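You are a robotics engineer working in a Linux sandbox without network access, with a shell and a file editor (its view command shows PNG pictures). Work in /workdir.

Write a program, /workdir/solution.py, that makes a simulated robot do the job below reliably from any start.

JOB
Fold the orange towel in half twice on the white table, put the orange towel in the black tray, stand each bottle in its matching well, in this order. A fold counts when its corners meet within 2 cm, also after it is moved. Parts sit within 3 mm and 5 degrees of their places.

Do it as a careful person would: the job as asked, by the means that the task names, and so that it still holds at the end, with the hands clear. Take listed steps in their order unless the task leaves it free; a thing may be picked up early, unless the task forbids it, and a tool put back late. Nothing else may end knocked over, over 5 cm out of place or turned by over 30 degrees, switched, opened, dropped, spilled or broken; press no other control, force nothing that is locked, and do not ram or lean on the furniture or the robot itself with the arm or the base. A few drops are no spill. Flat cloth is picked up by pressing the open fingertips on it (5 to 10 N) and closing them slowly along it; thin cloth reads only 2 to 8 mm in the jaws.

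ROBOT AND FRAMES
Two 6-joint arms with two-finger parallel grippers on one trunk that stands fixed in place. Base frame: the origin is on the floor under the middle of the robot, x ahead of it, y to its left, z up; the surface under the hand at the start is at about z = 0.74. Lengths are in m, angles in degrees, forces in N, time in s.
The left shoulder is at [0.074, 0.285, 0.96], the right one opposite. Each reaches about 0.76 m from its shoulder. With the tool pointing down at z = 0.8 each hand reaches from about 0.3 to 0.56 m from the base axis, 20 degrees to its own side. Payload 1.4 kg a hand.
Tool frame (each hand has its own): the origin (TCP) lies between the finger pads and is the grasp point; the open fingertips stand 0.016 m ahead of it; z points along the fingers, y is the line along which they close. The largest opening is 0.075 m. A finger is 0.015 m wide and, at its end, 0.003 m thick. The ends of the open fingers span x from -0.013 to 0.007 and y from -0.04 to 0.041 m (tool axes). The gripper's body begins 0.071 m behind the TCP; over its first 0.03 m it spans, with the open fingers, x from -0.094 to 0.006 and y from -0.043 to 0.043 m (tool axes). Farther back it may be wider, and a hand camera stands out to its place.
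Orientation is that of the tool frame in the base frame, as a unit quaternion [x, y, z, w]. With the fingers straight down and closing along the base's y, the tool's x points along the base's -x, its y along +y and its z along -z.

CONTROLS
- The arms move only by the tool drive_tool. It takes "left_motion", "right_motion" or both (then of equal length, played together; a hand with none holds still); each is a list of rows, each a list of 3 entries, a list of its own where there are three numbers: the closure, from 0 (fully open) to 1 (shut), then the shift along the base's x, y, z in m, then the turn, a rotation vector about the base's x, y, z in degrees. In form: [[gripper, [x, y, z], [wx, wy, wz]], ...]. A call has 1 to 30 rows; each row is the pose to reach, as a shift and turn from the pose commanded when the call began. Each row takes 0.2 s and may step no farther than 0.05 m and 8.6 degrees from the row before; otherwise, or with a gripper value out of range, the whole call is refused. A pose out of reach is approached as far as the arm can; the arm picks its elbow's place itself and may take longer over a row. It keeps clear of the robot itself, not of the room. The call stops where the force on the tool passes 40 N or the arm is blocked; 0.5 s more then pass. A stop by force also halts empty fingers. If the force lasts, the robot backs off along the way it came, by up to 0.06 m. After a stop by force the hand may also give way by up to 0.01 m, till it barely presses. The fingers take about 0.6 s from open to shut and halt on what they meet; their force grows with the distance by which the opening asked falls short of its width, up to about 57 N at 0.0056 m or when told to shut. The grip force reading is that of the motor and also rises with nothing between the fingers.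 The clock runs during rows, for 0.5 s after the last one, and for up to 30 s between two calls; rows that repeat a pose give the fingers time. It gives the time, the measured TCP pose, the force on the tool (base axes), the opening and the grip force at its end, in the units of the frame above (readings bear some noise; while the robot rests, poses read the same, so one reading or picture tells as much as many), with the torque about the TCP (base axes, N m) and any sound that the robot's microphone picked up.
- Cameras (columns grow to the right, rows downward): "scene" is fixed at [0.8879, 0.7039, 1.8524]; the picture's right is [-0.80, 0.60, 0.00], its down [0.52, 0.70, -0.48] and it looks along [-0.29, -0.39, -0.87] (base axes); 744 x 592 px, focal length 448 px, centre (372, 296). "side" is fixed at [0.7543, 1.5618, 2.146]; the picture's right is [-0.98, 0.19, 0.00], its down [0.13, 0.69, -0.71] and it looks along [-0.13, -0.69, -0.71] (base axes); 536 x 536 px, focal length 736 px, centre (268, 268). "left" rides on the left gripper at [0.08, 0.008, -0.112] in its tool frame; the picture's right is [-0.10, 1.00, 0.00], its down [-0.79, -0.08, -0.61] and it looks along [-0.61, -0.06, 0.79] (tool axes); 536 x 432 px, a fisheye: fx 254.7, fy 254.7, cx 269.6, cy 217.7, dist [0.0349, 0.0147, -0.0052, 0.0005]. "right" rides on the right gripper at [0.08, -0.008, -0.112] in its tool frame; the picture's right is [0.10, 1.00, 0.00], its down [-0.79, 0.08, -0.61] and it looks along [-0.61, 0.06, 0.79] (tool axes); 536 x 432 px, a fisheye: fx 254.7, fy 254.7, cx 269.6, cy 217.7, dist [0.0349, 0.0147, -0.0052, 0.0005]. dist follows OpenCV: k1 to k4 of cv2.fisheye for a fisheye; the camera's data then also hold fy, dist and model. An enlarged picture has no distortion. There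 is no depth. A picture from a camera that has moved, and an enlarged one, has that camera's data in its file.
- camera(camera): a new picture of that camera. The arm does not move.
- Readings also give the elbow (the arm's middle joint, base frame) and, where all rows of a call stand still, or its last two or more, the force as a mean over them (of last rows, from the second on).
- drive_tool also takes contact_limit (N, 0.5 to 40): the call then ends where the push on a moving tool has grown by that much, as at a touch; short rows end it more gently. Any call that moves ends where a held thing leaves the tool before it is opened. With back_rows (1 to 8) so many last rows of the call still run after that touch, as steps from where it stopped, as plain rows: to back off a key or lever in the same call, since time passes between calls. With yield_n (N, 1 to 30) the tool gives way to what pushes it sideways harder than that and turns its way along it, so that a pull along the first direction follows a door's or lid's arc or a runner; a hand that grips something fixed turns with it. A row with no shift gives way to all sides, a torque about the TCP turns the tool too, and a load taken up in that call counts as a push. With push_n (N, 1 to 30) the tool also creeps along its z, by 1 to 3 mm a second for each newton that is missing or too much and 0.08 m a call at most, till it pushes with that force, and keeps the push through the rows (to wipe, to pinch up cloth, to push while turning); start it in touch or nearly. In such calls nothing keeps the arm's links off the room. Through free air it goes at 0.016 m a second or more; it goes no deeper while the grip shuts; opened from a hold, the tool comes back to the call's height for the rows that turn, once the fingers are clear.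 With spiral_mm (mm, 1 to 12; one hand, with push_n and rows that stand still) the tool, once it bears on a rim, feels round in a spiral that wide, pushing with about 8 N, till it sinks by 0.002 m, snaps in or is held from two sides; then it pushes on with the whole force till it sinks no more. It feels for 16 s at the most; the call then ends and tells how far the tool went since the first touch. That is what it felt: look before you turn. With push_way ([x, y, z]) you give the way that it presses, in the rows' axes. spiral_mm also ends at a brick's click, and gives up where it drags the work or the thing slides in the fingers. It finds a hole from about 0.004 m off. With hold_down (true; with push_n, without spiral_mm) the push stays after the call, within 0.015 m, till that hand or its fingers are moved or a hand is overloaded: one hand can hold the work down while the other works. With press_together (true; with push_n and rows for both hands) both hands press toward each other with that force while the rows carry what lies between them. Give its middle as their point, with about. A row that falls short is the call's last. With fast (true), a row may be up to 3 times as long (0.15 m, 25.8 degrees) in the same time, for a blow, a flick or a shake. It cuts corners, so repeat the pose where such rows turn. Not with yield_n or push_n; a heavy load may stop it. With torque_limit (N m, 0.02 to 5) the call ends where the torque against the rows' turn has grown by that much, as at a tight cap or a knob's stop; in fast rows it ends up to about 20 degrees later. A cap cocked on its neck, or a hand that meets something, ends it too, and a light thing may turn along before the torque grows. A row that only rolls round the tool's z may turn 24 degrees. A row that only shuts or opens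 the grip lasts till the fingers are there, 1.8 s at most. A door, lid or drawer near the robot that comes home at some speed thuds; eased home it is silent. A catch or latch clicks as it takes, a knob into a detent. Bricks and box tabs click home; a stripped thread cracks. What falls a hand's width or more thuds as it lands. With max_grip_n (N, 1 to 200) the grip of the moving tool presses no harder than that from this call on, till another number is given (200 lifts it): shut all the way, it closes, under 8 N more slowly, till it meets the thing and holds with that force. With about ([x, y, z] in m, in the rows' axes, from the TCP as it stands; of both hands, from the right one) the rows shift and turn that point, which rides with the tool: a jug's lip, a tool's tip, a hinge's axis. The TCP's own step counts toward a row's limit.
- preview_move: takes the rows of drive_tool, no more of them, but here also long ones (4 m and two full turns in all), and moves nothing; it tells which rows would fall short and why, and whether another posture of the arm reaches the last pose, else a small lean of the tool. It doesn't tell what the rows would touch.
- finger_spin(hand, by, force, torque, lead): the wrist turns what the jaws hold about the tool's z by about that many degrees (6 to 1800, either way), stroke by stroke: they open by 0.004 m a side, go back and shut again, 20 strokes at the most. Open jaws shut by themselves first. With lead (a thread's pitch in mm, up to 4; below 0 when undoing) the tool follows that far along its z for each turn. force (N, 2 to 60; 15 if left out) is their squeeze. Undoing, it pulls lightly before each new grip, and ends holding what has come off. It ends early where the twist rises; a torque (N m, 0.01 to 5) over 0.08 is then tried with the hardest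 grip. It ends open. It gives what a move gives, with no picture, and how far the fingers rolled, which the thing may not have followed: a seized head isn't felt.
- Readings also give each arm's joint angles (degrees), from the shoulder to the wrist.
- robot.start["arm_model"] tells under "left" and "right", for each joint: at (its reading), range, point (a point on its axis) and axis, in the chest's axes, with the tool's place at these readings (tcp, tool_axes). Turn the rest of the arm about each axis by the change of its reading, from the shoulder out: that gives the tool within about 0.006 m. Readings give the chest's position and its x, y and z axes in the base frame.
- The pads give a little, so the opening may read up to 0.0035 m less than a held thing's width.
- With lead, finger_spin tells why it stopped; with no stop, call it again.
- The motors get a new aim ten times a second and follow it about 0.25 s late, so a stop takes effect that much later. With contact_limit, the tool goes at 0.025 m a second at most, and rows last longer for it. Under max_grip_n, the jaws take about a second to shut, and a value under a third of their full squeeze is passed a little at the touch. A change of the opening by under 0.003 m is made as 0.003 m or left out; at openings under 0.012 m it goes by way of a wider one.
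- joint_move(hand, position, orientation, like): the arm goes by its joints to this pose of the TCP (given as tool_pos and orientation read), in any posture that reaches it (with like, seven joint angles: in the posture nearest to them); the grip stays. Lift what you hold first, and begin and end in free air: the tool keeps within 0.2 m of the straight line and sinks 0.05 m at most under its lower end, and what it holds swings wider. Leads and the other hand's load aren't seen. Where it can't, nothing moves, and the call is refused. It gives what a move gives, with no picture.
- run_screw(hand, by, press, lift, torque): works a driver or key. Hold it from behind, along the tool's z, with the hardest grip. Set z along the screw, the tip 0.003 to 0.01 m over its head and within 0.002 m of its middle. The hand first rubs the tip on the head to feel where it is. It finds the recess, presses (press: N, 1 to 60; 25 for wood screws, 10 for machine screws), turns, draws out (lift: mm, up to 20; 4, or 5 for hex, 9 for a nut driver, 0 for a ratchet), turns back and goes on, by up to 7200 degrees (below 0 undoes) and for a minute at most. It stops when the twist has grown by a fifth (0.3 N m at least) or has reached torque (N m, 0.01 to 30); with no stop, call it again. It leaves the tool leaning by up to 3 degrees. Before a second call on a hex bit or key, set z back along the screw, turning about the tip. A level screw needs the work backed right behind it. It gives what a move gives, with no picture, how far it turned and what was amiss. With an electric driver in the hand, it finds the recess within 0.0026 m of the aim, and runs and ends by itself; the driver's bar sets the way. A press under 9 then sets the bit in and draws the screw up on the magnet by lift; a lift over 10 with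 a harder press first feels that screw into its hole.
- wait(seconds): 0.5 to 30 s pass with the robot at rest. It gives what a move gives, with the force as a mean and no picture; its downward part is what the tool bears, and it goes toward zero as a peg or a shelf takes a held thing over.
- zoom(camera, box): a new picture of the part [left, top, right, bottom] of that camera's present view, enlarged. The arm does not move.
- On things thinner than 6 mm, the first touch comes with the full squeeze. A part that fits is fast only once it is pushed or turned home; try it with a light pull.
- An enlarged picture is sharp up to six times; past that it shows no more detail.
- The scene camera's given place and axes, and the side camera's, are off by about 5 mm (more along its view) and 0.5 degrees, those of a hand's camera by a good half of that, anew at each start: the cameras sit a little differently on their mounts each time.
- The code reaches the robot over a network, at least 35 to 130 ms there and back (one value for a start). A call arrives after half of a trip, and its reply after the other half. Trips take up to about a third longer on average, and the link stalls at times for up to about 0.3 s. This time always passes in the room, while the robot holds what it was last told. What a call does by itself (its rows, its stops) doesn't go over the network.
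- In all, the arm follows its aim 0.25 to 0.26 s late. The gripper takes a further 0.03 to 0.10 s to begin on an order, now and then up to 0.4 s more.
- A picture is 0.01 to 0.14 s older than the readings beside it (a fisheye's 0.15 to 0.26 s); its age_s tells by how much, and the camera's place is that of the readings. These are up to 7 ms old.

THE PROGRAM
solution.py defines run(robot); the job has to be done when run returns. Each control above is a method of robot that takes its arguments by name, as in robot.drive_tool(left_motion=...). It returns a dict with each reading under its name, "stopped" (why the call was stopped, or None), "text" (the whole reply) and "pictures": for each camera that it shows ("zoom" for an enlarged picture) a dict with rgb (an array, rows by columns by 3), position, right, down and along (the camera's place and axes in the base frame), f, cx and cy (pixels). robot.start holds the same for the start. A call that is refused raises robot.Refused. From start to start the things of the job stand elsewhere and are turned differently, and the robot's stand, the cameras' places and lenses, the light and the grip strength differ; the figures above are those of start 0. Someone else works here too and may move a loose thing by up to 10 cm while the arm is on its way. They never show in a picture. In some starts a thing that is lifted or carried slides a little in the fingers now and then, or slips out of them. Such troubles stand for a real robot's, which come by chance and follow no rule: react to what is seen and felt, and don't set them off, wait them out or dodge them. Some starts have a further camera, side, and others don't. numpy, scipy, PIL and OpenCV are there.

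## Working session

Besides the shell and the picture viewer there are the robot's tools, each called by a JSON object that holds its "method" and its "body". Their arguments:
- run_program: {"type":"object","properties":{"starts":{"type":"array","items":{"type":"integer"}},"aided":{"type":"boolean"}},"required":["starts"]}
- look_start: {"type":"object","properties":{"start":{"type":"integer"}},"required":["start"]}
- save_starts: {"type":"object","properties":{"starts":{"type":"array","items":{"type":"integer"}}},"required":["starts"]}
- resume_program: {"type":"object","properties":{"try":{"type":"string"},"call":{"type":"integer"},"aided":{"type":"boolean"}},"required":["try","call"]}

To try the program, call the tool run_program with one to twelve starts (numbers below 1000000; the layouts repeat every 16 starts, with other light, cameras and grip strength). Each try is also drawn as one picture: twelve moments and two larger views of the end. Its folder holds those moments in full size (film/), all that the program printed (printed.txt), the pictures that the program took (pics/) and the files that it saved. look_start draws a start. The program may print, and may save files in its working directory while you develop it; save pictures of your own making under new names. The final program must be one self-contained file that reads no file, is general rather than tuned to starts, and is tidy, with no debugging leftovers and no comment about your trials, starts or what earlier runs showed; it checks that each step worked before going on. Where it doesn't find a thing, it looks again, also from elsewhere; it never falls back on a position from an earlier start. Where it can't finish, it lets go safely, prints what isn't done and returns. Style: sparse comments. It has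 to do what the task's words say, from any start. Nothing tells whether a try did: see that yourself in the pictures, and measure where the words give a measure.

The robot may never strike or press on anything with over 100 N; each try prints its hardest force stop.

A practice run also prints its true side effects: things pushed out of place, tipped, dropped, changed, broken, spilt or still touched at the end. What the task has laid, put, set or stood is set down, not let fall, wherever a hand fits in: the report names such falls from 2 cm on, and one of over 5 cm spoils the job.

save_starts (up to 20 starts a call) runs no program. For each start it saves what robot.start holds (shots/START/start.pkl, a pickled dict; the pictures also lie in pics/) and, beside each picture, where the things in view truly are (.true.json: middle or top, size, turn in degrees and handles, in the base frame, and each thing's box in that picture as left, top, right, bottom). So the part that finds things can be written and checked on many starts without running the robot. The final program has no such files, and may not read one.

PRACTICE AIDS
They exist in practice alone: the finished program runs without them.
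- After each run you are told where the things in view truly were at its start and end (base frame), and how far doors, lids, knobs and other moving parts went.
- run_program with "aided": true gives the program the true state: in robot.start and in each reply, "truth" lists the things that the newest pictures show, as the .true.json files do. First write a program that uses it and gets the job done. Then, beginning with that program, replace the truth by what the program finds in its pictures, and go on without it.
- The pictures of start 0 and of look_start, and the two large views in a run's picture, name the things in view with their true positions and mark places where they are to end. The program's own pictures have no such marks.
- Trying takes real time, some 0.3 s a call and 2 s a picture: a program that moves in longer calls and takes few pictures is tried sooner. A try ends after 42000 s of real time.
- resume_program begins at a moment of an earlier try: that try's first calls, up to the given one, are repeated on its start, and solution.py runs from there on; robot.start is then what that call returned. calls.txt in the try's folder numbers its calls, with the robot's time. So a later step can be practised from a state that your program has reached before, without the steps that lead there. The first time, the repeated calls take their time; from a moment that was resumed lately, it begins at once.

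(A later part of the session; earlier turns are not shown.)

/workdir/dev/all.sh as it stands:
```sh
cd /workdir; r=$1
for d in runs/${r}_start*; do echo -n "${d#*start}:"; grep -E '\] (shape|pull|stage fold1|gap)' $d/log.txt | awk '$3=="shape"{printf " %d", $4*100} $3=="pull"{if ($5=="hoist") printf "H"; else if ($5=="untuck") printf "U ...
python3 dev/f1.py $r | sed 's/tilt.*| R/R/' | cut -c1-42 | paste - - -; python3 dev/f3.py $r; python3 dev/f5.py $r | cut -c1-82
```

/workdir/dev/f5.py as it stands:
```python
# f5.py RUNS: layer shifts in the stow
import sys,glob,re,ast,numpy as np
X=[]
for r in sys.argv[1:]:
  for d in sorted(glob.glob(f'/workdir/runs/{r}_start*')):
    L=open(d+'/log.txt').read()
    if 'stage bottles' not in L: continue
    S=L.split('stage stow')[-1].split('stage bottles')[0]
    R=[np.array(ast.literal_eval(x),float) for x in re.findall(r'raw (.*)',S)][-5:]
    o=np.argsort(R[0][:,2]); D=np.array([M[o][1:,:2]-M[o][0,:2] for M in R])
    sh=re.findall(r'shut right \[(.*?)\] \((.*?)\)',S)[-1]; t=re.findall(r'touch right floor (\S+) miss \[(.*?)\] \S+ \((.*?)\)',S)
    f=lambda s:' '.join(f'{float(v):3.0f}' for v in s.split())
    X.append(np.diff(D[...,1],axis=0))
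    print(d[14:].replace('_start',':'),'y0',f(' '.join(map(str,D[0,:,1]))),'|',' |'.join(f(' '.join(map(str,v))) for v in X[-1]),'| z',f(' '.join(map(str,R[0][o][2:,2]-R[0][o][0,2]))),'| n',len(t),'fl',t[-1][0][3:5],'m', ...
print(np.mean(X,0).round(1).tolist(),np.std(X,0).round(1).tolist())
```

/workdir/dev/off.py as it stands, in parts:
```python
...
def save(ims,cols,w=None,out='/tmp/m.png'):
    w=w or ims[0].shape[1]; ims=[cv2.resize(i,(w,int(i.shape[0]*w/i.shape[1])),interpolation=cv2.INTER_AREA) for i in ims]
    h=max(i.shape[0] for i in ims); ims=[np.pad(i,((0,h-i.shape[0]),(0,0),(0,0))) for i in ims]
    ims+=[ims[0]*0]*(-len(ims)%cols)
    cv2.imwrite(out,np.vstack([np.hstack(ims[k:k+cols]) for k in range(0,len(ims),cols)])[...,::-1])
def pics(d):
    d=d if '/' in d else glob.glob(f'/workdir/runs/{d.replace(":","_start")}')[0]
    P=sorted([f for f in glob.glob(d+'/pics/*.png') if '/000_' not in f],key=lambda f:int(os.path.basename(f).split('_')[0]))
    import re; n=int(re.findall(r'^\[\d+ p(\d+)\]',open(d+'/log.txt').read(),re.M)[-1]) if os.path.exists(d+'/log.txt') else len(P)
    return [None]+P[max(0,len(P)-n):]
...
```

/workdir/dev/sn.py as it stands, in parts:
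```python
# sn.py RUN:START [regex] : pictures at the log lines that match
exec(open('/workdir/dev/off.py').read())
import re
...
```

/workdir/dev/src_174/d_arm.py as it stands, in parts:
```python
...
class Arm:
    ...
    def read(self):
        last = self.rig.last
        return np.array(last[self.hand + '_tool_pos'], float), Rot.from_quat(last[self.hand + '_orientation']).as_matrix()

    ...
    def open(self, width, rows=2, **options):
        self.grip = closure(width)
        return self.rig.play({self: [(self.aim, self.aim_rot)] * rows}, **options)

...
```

```bash
cd /workdir; bash dev/all.sh 179 2>/dev/null; grep -H widths runs/179*/log.txt | sed 's/.*start//; s/log.txt.*widths//' | tr '\n' ' '; echo; sed -n '/stage stow/,$p' runs/179_start341/log.txt | grep -v raw | cut -c1-160
```

```text
332: 35 79 90 95 FOLD [1.5 0. ] [ 3. 10.] 51 49 [15.5  0. ] 26 26 [15.5  0. ]
333: 29 51 57 77 FOLD [3. 0.] [ 0. 19.] 50 49 [12.  8.] 25 26 [17.5  0. ]
334: 30 55 78 85 91 FOLD [1.5 0. ] [ 0.5 17.5] 50 49 [22.5  0. ] [2. 0.] 26 26 [15.5  0.5]
     [252 p62] traymoved [5. 4. 0.]
     [257 p63] traymoved [15. 11.  0.]
335: 31 76 90 96 FOLD [1.5 0. ] [ 0.5 10.5] 52 50 [20.  0.] [0.  9.5] 26 25 26 [12.  0.]
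336: 33 69 80 FOLD 65 FOLD [1. 0.] [ 0. 15.] 51 49 [11. 10.] 27 26 [10.5  6.5]
     [123 p28] setback the towel did not lie down straight
338: 30 63 71 95 93 94 94 65 95 96 FOLD [1.5 0. ] [ 5.  14.5] 50 50 [6. 0.] 26 26 26 [8. 0.]
340: 33 59 74 81 88 86 87 87 86U 85 91 87 88 FOLD [1. 0.] [ 0.  14.5] 51 49 [6.5 7.5] 25 25 [12.5  8.5]
     [209 p40] setback the fingers did not catch the towel
     [363 p74] call right  [ 0.1  1.7 23.4] 0.3000 stopped in row 1 (right hand): the force on the tool passed its 
341: 31 59 73 95 FOLD [1.5 0. ] [ 0.5 15. ] 50 48 [7.  1.5] 25 25 25
     [281 p73] traymoved [  4. -61.   0.]
     [283 p74] traymoved [   6. -140.    0.]
     [312 p83] traymoved [-22. -51.   0.]
     [330 p89] setback the tray is not to be seen
     [359 p96] setback the tray is not to be seen
     [388 p103] setback the tray is not to be seen
     [417 p110] setback the tray is not to be seen
     [446 p117] setback the tray is not to be seen
344: 37 62 70 91 88 95 FOLD 70 FOLD [0. 0.] [ 0. 18.] 50 48 [12.  0.] 27 26 [16.  0.]
     [192 p39] setback the towel did not lie down straight
     [336 p76] traymoved [20.  3.  0.]
345: 31 67 82 89 83 FOLD 57 62 FOLD 70 FOLD [4. 0.] [ 0.  11.5] 51 49 [ 8. 10.] 26 25 [6.5 0. ]
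     [180 p41] setback the towel did not lie down straight
     [249 p52] setback the towel did not lie down straight
346: 35 35 35 35 43 61 92 74 93 88 87 92 FOLD 69 FOLD 68 FOLD 61 80 93 88
     [46 p14] setback the towel is not where it was
     [59 p17] setback the towel is not where it was
     [72 p20] setback the towel is not where it was
     [283 p58] setback the towel did not lie down straight
     [336 p67] setback the towel did not lie down straight
     [389 p76] setback the towel did not lie down straight
     [460 p87] crash Traceback (most recent call last):
     AssertionError: too many calls
347: 31 54 74 92 FOLD [1. 0.] [ 0. 17.] 50 49 [12.   1.5] 26 25 [10.5  0. ]
179:332 R    2   -9   6  L   -5  -14  10 z	179:333 R   -5  -11   3  L    4  -23  16 z	179:334 R    0  -12  14  L   13  -18  11 z
179:335 R    2   -9  11  L    6  -13  12 z	179:336 R   -1   -8   6  L    9  -16  12 z	179:338 R   -6  -13   7  L   -3  -18  13 z
179:340 R   -1   -7   7  L   10  -16   9 z	179:341 R   -1   -8  15  L    4  -18  12 z	179:344 R    4   15   0  L    1  -23  18 z
179:345 R   -2   -9   7  L   12  -14   8 z	179:347 R   -4  -13  14  L    8  -19  14 z	
179:341   9 |   9, -1   2,  2   2, -4 | 188 188 0.94 ; 186 187 0.94 ; 186 188 0.94 | end 17
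179:338  12 |  11, -4  11,  1   6,  5 | 189 189 0.96 ; 186 193 0.94 ; 187 191 0.95 | end 12
179:340  13 |   9, -1   7, -2  -0,-10 | 186 187 0.95 ; 187 188 0.93 | end 15
179:335  13 |   9,  4  12,  4   9, -8 | 188 190 0.93 ; 184 188 0.95 ; 183 187 0.97 | end 10
179:345  13 |  10, -2   7,  0   1,-11 | 185 190 0.95 ; 183 188 0.94 | end 13
179:332  14 |   7,  2  12, -4  -1,  2 | 188 193 0.95 ; 188 189 0.94 | end 16
179:336  15 |   9, -0   4,  2  -4, -8 | 189 194 0.94 ; 185 191 0.94 | end 10
179:347  15 |  14, -5  11, -5   3, -8 | 184 195 0.95 ; 186 190 0.94 | end 12
179:333  20 |  14, -8   3,  9   3, -2 | 185 192 0.93 ; 190 191 0.92 | end 28
179:344  25 | -14,  7  -6, 15 -13, 21 | 196 198 0.92 ; 192 195 0.92 | end 25
179:334  26 |  12,  1   7, 25   2, 19 | 189 202 0.90 ; 187 196 0.91 | end 26
mean [ 8.2 -0.7  6.4  4.3  0.7 -0.3] sd [ 7.2  4.   5.3  8.5  5.4 10.8]
nan nan
332/ (0.0048 0.0046) 332/ (0.0041 0.0063) 333/ (0.0046 0.0044) 333/ (0.0041 0.0061) 334/ (0.0047 0.0047) 334/ (0.0035 0.0043) 335/ (0.0045 0.0045) 335/ (0.0040 0.0135) 336/ (0.0050 0.0109) 336/ (0.0057 0.0045) 336/ (0.0037 0.0085) 338/ (0.0046 0.0043) 338/ (0.0038 0.0061) 340/ (0.0047 0.0057) 340/ (0.0039 0.0062) 341/ (0.0046 0.0044) 341/ (0.0038 0.0061) 344/ (0.0089 0.0044) 344/ (0.0056 0.0044) 344/ (0.0041 0.0059) 345/ (0.0046 0.0049) 345/ (0.0109 0.0044) 345/ (0.0044 0.0048) 345/ (0.0037 0.0061) 346/ (0.0087 0.0122) 346/ (0.0113 0.0041) 346/ (0.0049 0.0099) 347/ (0.0047 0.0058) 347/ (0.0038 0.0065) 
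[238 p60] stage stow
[244 p62] shape 0.2596 0.0000 (((444 191) (451 189) (442 189) (444 185)) 0.2600)
[244 p62] oblong (0.1875 0.1884) 0.9365 94.5018
[245 p63] snap ALL 9 (442 189 743) ((9 0 6) (2 2 12) (2 -4 24))
[245 p63] loose 49.3768 87.1449
[247 p63] press [-0.1 -1.3  7.5] (-1.8000 1.4000 8.3000)
[255 p65] shape 0.2555 0.0000 (((279 199) (280 206) (281 197) (284 197)) 0.2600)
[255 p65] oblong (0.1860 0.1869) 0.9366 97.4671
[256 p66] snap ALL 10 (281 197 743) ((-1 9 6) (-2 2 12) (3 0 24))
[256 p66] loose 142.6097 -6.0880
[258 p66] press [-0.4 -1.1  6.7] (-2.3000 1.3000 9.5000)
[263 p67] shape 0.2577 0.0000 (((247 213) (250 220) (249 211) (252 209)) 0.2700)
[263 p67] oblong (0.1856 0.1884) 0.9396 88.6681
[264 p68] snap ALL 11 (249 211 743) ((1 9 6) (-2 2 12) (3 -2 24))
[264 p68] loose 134.1006 2.4211
[272 p70] hover right [0.1 2.5]
[276 p71] touch right floor 0.7444 miss [-1.3775  1.0221] False (-2.4000 -5.1000 9.5000)
[277 p71] shut right [ 9.7 12.3  9.5] (-0.8000 -2.5000 7.3000)
[278 p71] held right 0.0141
[279 p72] snap ALL 14 (248 204 743) ((1 9 6) (-2 2 12) (6 -4 24))
[280 p72] bank -16 63
[281 p73] traymoved [  4. -61.   0.]
[281 p73] snap ALL 12 (238 39 743) ((0 10 6) (-2 3 12) (4 -1 23))
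[283 p74] traymoved [   6. -140.    0.]
[283 p74] snap ALL 15 (232 -153 743) ((-1 9 5) (0 0 12) (7 -4 17))
[284 p74] stage settle
[305 p82] snap ALL 17 (231 -148 743) ((0 8 6) (1 -1 12) (7 -8 20))
[305 p82] stowed [-47.8  26.4] [151.7 199.3] 0.2406 0.8939
[307 p82] press [-0.7  2.1 33.6] (-4.6000 -5.6000 37.6000)
[308 p82] call right astray [27.6 62.4 24.7] 19.5000 
[309 p82] call right astray [-28.6 -52.9 -33.6] 18.0000 
[312 p83] traymoved [-22. -51.   0.]
[330 p89] setback the tray is not to be seen
[338 p89] stage settle
[359 p96] setback the tray is not to be seen
[367 p96] stage settle
[388 p103] setback the tray is not to be seen
[396 p103] stage settle
[417 p110] setback the tray is not to be seen
[425 p110] stage settle
[446 p117] setback the tray is not to be seen
[454 p117] stage settle
[460 p119] crash Traceback (most recent call last):
  File "solution.py", line 2230, in run
    globals().get('stage', _run)(Proxy(robot))
    ~~~~~~~~~~~~~~~~~~~~~~~~~~~~^^^^^^^^^^^^^^
  File "solution.py", line 2260, in stage
    job.work()
    ~~~~~~~~^^
  File "solution.py", line 1582, in work
    step()
    ~~~~^^
  File "solution.py", line 1542, in settle
    self.tray = find_tray(arm, self.tray)
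                ~~~~~~~~~^^^^^^^^^^^^^^^^
  File "solution.py", line 2006, in find_tray
    view = arm.overlook(at(middle + shift + box_rim(TRAY_HALF + (0 if known else 0.03), 3), TABLE + RIM / 2))
  File "solution.py", line 697, in overlook
    self.travel(*best[1], MAX_OPEN)
    ~~~~~~~~~~~^^^^^^^^^^^^^^^^^^^^
  File "solution.py", line 648, in travel
    return self.follow(path[:-1] + [b], 0.044)
           ~~~~~~~~~~~^^^^^^^^^^^^^^^^^^^^^^^^
  File "solution.py", line 623, in follow
    return self.rig.play({self: self.steps(path, step)}, **options)
           ~~~~~~~~~~~~~^^^^^^^^^^^^^^^^^^^^^^^^^^^^^^^^^^^^^^^^^^^
  File "solution.py", line 749, in play
    self.last = self.robot.drive_tool(**options, **{arm.hand + '_motion': arm.rows(poses) for arm, poses in parts.items()})
                ~~~~~~~~~~~~~~~~~~~~~^^^^^^^^^^^^^^^^^^^^^^^^^^^^^^^^^^^^^^^^^^^^^^^^^^^^^^^^^^^^^^^^^^^^^^^^^^^^^^^^^^^^^^
  File "solution.py", line 2191, in call
    assert _state['calls'] < _state.get('most', 1100), 'too many calls'
           ^^^^^^^^^^^^^^^^^^^^^^^^^^^^^^^^^^^^^^^^^^
AssertionError: too many calls
```

```bash
cd /workdir && python3 - <<'E'
exec(open('/workdir/dev/off.py').read())
import re
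ims=[]
for s in (341,334,344):
    a=f'179:{s}'; P=pics(a); L=open(f'/workdir/runs/179_start{s}/log.txt').read().split('stage stow')[1]
    n=[int(x) for x in re.findall(r'^\[\d+ p(\d+)\] snap',L,re.M)]
    k=int(re.findall(r'^\[\d+ p(\d+)\] held right',L,re.M)[0]); i0=max(j for j,x in enumerate(n) if x<=k)
    for i in n[i0:i0+5]:
        im=np.ascontiguousarray(cv2.resize(cv2.imread(P[i])[...,::-1],(330,264),interpolation=cv2.INTER_AREA))
        ims.append(cv2.putText(im,f'{s}:{i}',(3,15),0,.5,(0,0,255),2))
save(ims,5)
E
```

```text
(no output)
```

View /tmp/m.png

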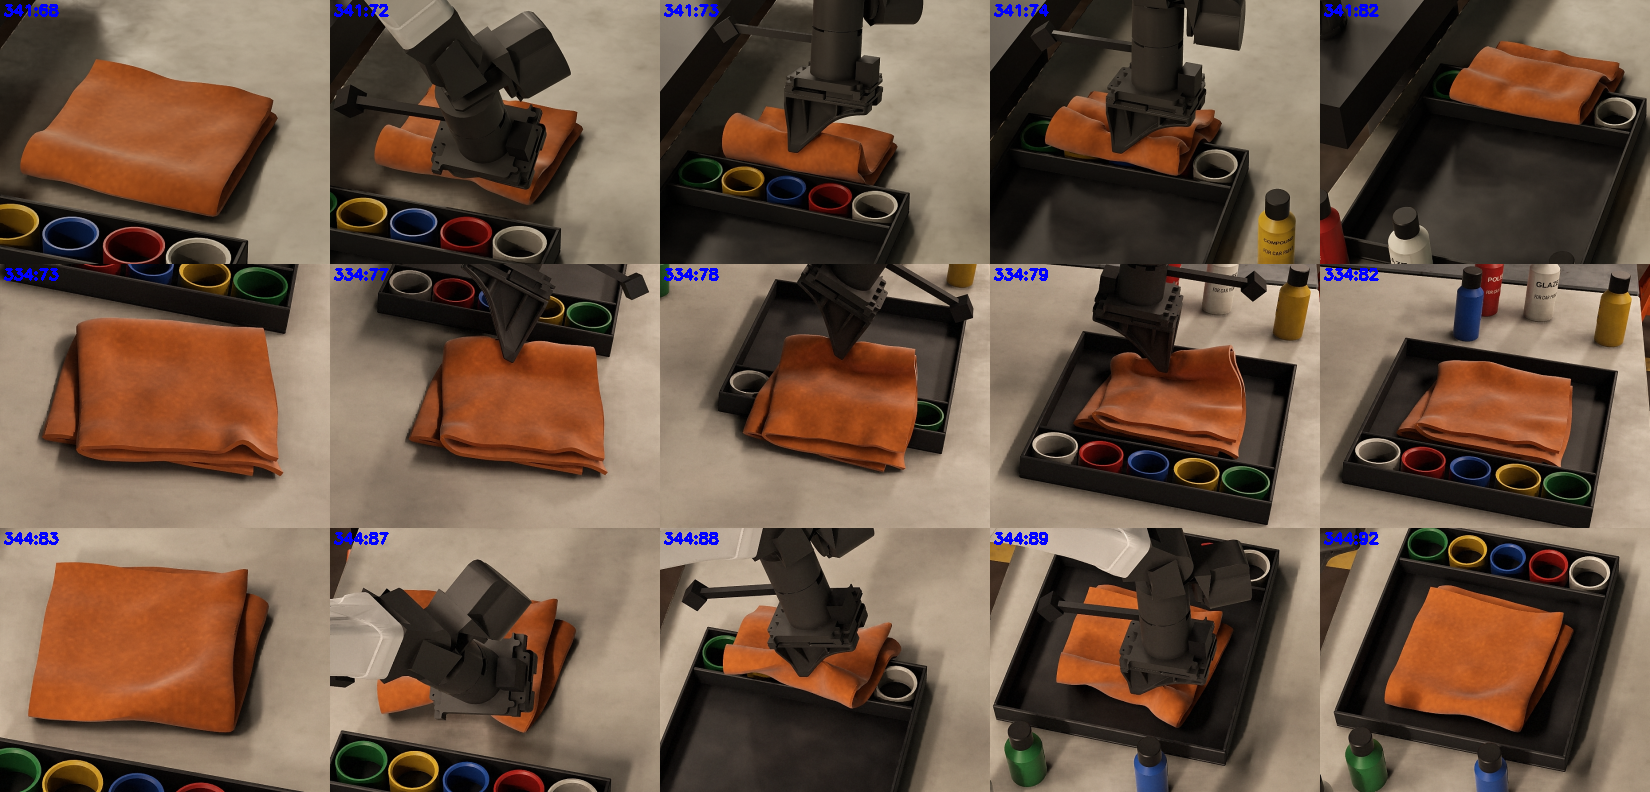

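```bash
cd /workdir && for s in 334 344 340; do echo == $s; sed -n '/stage take2/,/stage stow/p' runs/179_start$s/log.txt | grep -vE 'raw|hover' | cut -c1-210; done; echo == 333; sed -n '/stage take2/,$p' runs/179_start333/log.txt | grep -E 'snap|gap|loose|held|oblong' | cut -c1-150
```

```text
== 334
[209 p50] stage take2
[218 p52] touch right floor 0.7445 miss [-0.5 -4.6] False (-1.8000 -2.6000 5.7000)
[223 p53] touch right floor 0.7444 miss [1.3518 0.4637] False (-2.1000 -2.9000 6.0000)
[224 p53] shut right [ 8.8 13.6 12.6] (0.9000 2.1000 3.3000)
[225 p53] held right 0.0035
[233 p55] touch left floor 0.7388 miss [-0.5661 -0.5736] False (-1.5000 0.5000 8.9000)
[234 p55] shut left [10.6 -1.2  6.5] (-1.9000 0.6000 5.5000)
[235 p55] held left 0.0047
[235 p55] insets (0.0247 0.0288) 0.1546 91.8033 (27.9887 29.1001)
[236 p56] snap (368 284 770) (6 20 6) (683 317 747) (8 0 13)
[238 p56] widths (0.0035 0.0043)
[239 p57] snap (499 275 747) (9 0 13) (310 285 931) (8 19 5)
[242 p58] lower right [0.4879 0.1486] ()
[244 p59] lower left [0.4879 0.3031] (([0.5266 0.274 ] 0.0000) ([0.4962 0.2908] 0.0000))
[244 p59] edge 0.1401 90.0420
[248 p60] lower right [-1.   5.7] [ 1.8  0.3 -1.8]
[250 p61] lower left [-8.9 13. ] [-1.3 -1.1 -1.8]
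[251 p61] tips (([-7.1 31.8 43.3] 0.0035 -3 28) ([-39.3 -13.2  19.9] 0.0043 -11 29))
[252 p62] traymoved [5. 4. 0.]
[252 p62] snap ALL 39 (503 280 747) ((8 3 7) (-31 2 19) (-24 21 23))
[257 p63] traymoved [15. 11.  0.]
[257 p63] snap ALL 33 (496 286 743) ((-3 23 5) (10 3 5) (-16 -7 17))
[262 p64] gap [22.5  0. ] (ALL 25 (496 288 743) ((-2 23 2) (10 3 5) (-13 1 19)))
[268 p65] touch left floor 0.7482 miss [-3.8  0.1] True (-1.1000 -0.2000 8.9000)
[269 p65] shut left [ 4.5 -2.2  1.6] (-2.4000 -0.2000 11.7000)
[270 p65] held left 0.0043
[272 p66] snap ALL 40 (496 290 743) ((0 25 3) (11 4 5) (3 -15 28))
[278 p67] gap [2. 0.] (ALL 26 (496 290 743) ((0 26 3) (11 4 5) (-3 19 14)))
[278 p67] stage stow
== 344
[283 p62] stage take2
[292 p64] touch right floor 0.7493 miss [-0.  -3.5] False (-3.0000 -4.9000 7.3000)
[297 p65] touch right floor 0.7495 miss [ 1.4933 -0.0418] False (-2.6000 -3.0000 5.9000)
[298 p65] shut right [ 5.8 11.2  9.4] (0.1000 -0.6000 3.8000)
[299 p65] held right 0.0041
[307 p67] touch left floor 0.7413 miss [-3.3 -0.7] False (-3.1000 1.0000 12.7000)
[312 p68] touch left floor 0.7415 miss [0.2684 0.8113] False (-4.0000 1.7000 11.5000)
[313 p68] shut left [10.  -0.2  5.4] (-1.9000 0.2000 5.5000)
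[314 p68] held left 0.0059
[314 p68] insets (0.0236 0.0281) 0.1538 89.9586 (28.8617 28.8047)
[315 p69] snap (375 344 757) (13 10 19) (695 382 743) (13 -4 0)
[317 p69] widths (0.0041 0.0059)
[318 p70] snap (243 340 920) (16 6 20) (449 348 743) (-14 4 0)
[321 p71] lower right [0.4175 0.1914] ()
[323 p72] lower left [0.4175 0.3449] (([0.4361 0.3521] 0.3770) ([0.4111 0.3578] 0.0000))
[323 p72] edge 0.1601 101.4244
[327 p73] lower right None [ 9.8 -6.4  1.8]
[329 p74] lower left [3.2 9.1] [-4.8  5.7  1.2]
[330 p74] tips (([-21.   36.6  43.9] 0.0041 -2 29) ([-38.7 -26.9  21. ] 0.0059 -19 29))
[331 p75] snap ALL 62 (440 356 743) ((14 -4 2) (-48 0 21) (-16 4 27))
[336 p76] traymoved [20.  3.  0.]
[336 p76] snap ALL 23 (437 359 743) ((13 -3 0) (4 8 6) (-4 13 21))
[341 p77] gap [12.  0.] (ALL 25 (446 361 743) ((15 -3 0) (5 10 7) (-3 14 20)))
[341 p77] stage stow
== 340
[353 p72] stage take2
[362 p74] touch right floor 0.7478 miss [0.3 1.7] False (-4.8000 -4.4000 11.1000)
[363 p74] call right  [ 0.1  1.7 23.4] 0.3000 stopped in row 1 (right hand): the force on the tool passed its limit at 40 N (the readings are from after the stop); the commanded pose is now the measured one
[364 p74] shut right [ 0.3  0.2 16. ] (-0.6000 0.4000 1.2000)
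[365 p74] held right 0.0039
[373 p76] touch left floor 0.7405 miss [-0.1928 -0.1774] False (-1.5000 1.4000 7.7000)
[374 p76] shut left [12.  -6.8  9. ] (-0.5000 -1.0000 5.0000)
[375 p76] held left 0.0062
[375 p76] insets (0.0181 0.0314) 0.1579 89.7574 (27.7578 28.5949)
[376 p77] snap (383 194 770) (-1 12 30) (688 224 748) (8 -1 8)
[378 p77] widths (0.0039 0.0062)
[379 p78] snap (481 195 756) (-173 -11 178) (473 195 749) (-162 1 215)
[382 p79] lower right [0.4754 0.0467] (([0.4974 0.0292] 1.0000))
[384 p80] lower left [0.4754 0.2045] (([0.4834 0.1983] 0.1998) ([0.4565 0.2086] 0.0000))
[384 p80] edge 0.1697 94.7590
[388 p81] lower right [ 5.2 -3.8] [ 2.4 -5.1 -2.9]
[390 p82] lower left [-2.   9.8] [-4.7  4.  -4.3]
[391 p82] tips (([-15.8  31.9  30.3] 0.0026 -8 28) ([-37.7 -28.8  20.9] 0.0062 -22 29))
[392 p83] snap ALL 43 (478 198 748) ((8 0 6) (-34 -10 15) (-18 3 37))
[397 p84] snap ALL 16 (480 196 746) ((9 -1 6) (6 -2 12) (-2 -12 26))
[402 p85] gap [6.5 7.5] (ALL 13 (480 196 746) ((9 0 6) (7 -1 12) (1 -10 20)))
[402 p85] stage stow
== 333
[188 p46] held right 0.0041
[203 p49] held left 0.0061
[204 p50] snap (379 197 765) (1 7 24) (686 222 743) (13 -5 2)
[207 p51] snap (483 191 745) (-173 -4 184) (469 195 743) (-155 -2 209)
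[220 p56] snap ALL 48 (473 198 744) ((14 -4 5) (-34 -6 19) (-21 4 34))
[225 p57] snap ALL 19 (474 197 743) ((14 -4 4) (1 10 6) (0 -2 25))
[230 p58] gap [12.  8.] (ALL 20 (475 198 743) ((15 -5 4) (1 9 6) (3 -1 23)))
[236 p60] oblong (0.1848 0.1921) 0.9326 101.7725
[237 p61] snap ALL 20 (475 198 743) ((15 -5 4) (1 9 6) (3 -1 23))
[237 p61] loose 57.8793 78.0026
[247 p63] oblong (0.1899 0.1910) 0.9188 94.6063
[248 p64] snap ALL 21 (388 209 743) ((6 13 4) (-11 1 5) (-2 1 21))
[248 p64] loose 139.4406 -3.5587
[267 p68] held right 0.0094
[268 p69] snap ALL 23 (385 203 743) ((6 13 3) (-12 -2 5) (-3 -5 20))
[270 p70] snap ALL 25 (394 19 743) ((7 9 0) (-12 -7 13) (-8 -2 28))
[272 p71] snap ALL 28 (376 -147 748) ((5 4 4) (-13 -18 2) (-11 -18 15))
[279 p74] snap ALL 28 (373 -140 748) ((5 4 4) (-13 -17 2) (-11 -17 15))
[282 p75] gap [17.5  0. ] (ALL 28 (373 -140 748) ((5 4 4) (-13 -17 2) (-11 -17 15)))
```

```bash
cd /workdir; ls; ls src dev | head -120; wc -l src/*; cat dev/mk.sh
```

```text
dev
pics
runs
shots
solution.py
src
start0
dev:
all.sh
b.sh
base.py
batch.sh
c1.py
c2.py
c3.py
cal_views.pkl
crop.py
dbg.py
dbg2.py
e1.py
e10.py
e11.py
e12.py
e13.py
e14.py
e15.py
e16.py
e2.py
e3.py
e4.py
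e5.py
e6.py
e7.py
e8.py
e9.py
f1.py
f10.py
f11.py
f12.py
f13.py
f14.py
f15.py
f16.py
f17.py
f2.py
f3.py
f4.py
f5.py
f6.py
f7.py
f8.py
f9.py
f_towel_drawout.py
final_174.py
fl.py
last.sh
lg.sh
mk.sh
mo.py
mont.py
off.py
old_f_towel_045.py
p.py
pl.py
pulls.py
pv.py
pw.py
q.py
r.sh
s2.py
s_b2.py
s_bite.py
s_bot.py
s_d2.py
s_d3.py
s_d4.py
s_dr.py
s_f1.py
s_f2.py
s_f3.py
s_f4.py
s_fa.py
s_fb.py
s_fl.py
s_fl0.py
s_g2.py
s_h1.py
s_hang.py
s_hg.py
s_in.py
s_ir.py
s_jam.py
s_kin.py
s_l1.py
s_level.py
s_n1.py
s_np.py
s_pl.py
s_rep.py
s_rot.py
s_rub.py
s_sc.py
s_sk.py
s_sp.py
s_sq.py
s_st.py
s_tb.py
s_to.py
s_tw.py
s_tw2.py
s_tw3.py
s_tw4.py
s_uf.py
s_un.py
s_ut.py
s_v2.py
s_var.py
s_vw.py
see.py
sn.py
sn.sh
snaps.sh
spv.sh
src_064
src_076
src_078
src_083
    95 src/a_geometry.py
   130 src/b_view.py
   245 src/c_things.py
   306 src/d_arm.py
   267 src/e_cloth.py
   547 src/f_towel.py
   411 src/g_bottles.py
    58 src/h_run.py
  2059 total
#!/bin/bash
# mk.sh [stage] : dev build (with dev/s_STAGE.py as entry) ; mk.sh final : the program without logging
cd /workdir
if [ "$1" = final ]; then
  cat src/[a-h]_*.py | grep -v '^ *LOG(' > solution.py
else
  cat src/[a-h]_*.py dev/dbg2.py > solution.py
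  [ -n "$1" ] && cat dev/s_$1.py >> solution.py
fi
python3 -m py_compile solution.py && rm -rf __pycache__ && wc -l solution.py
```

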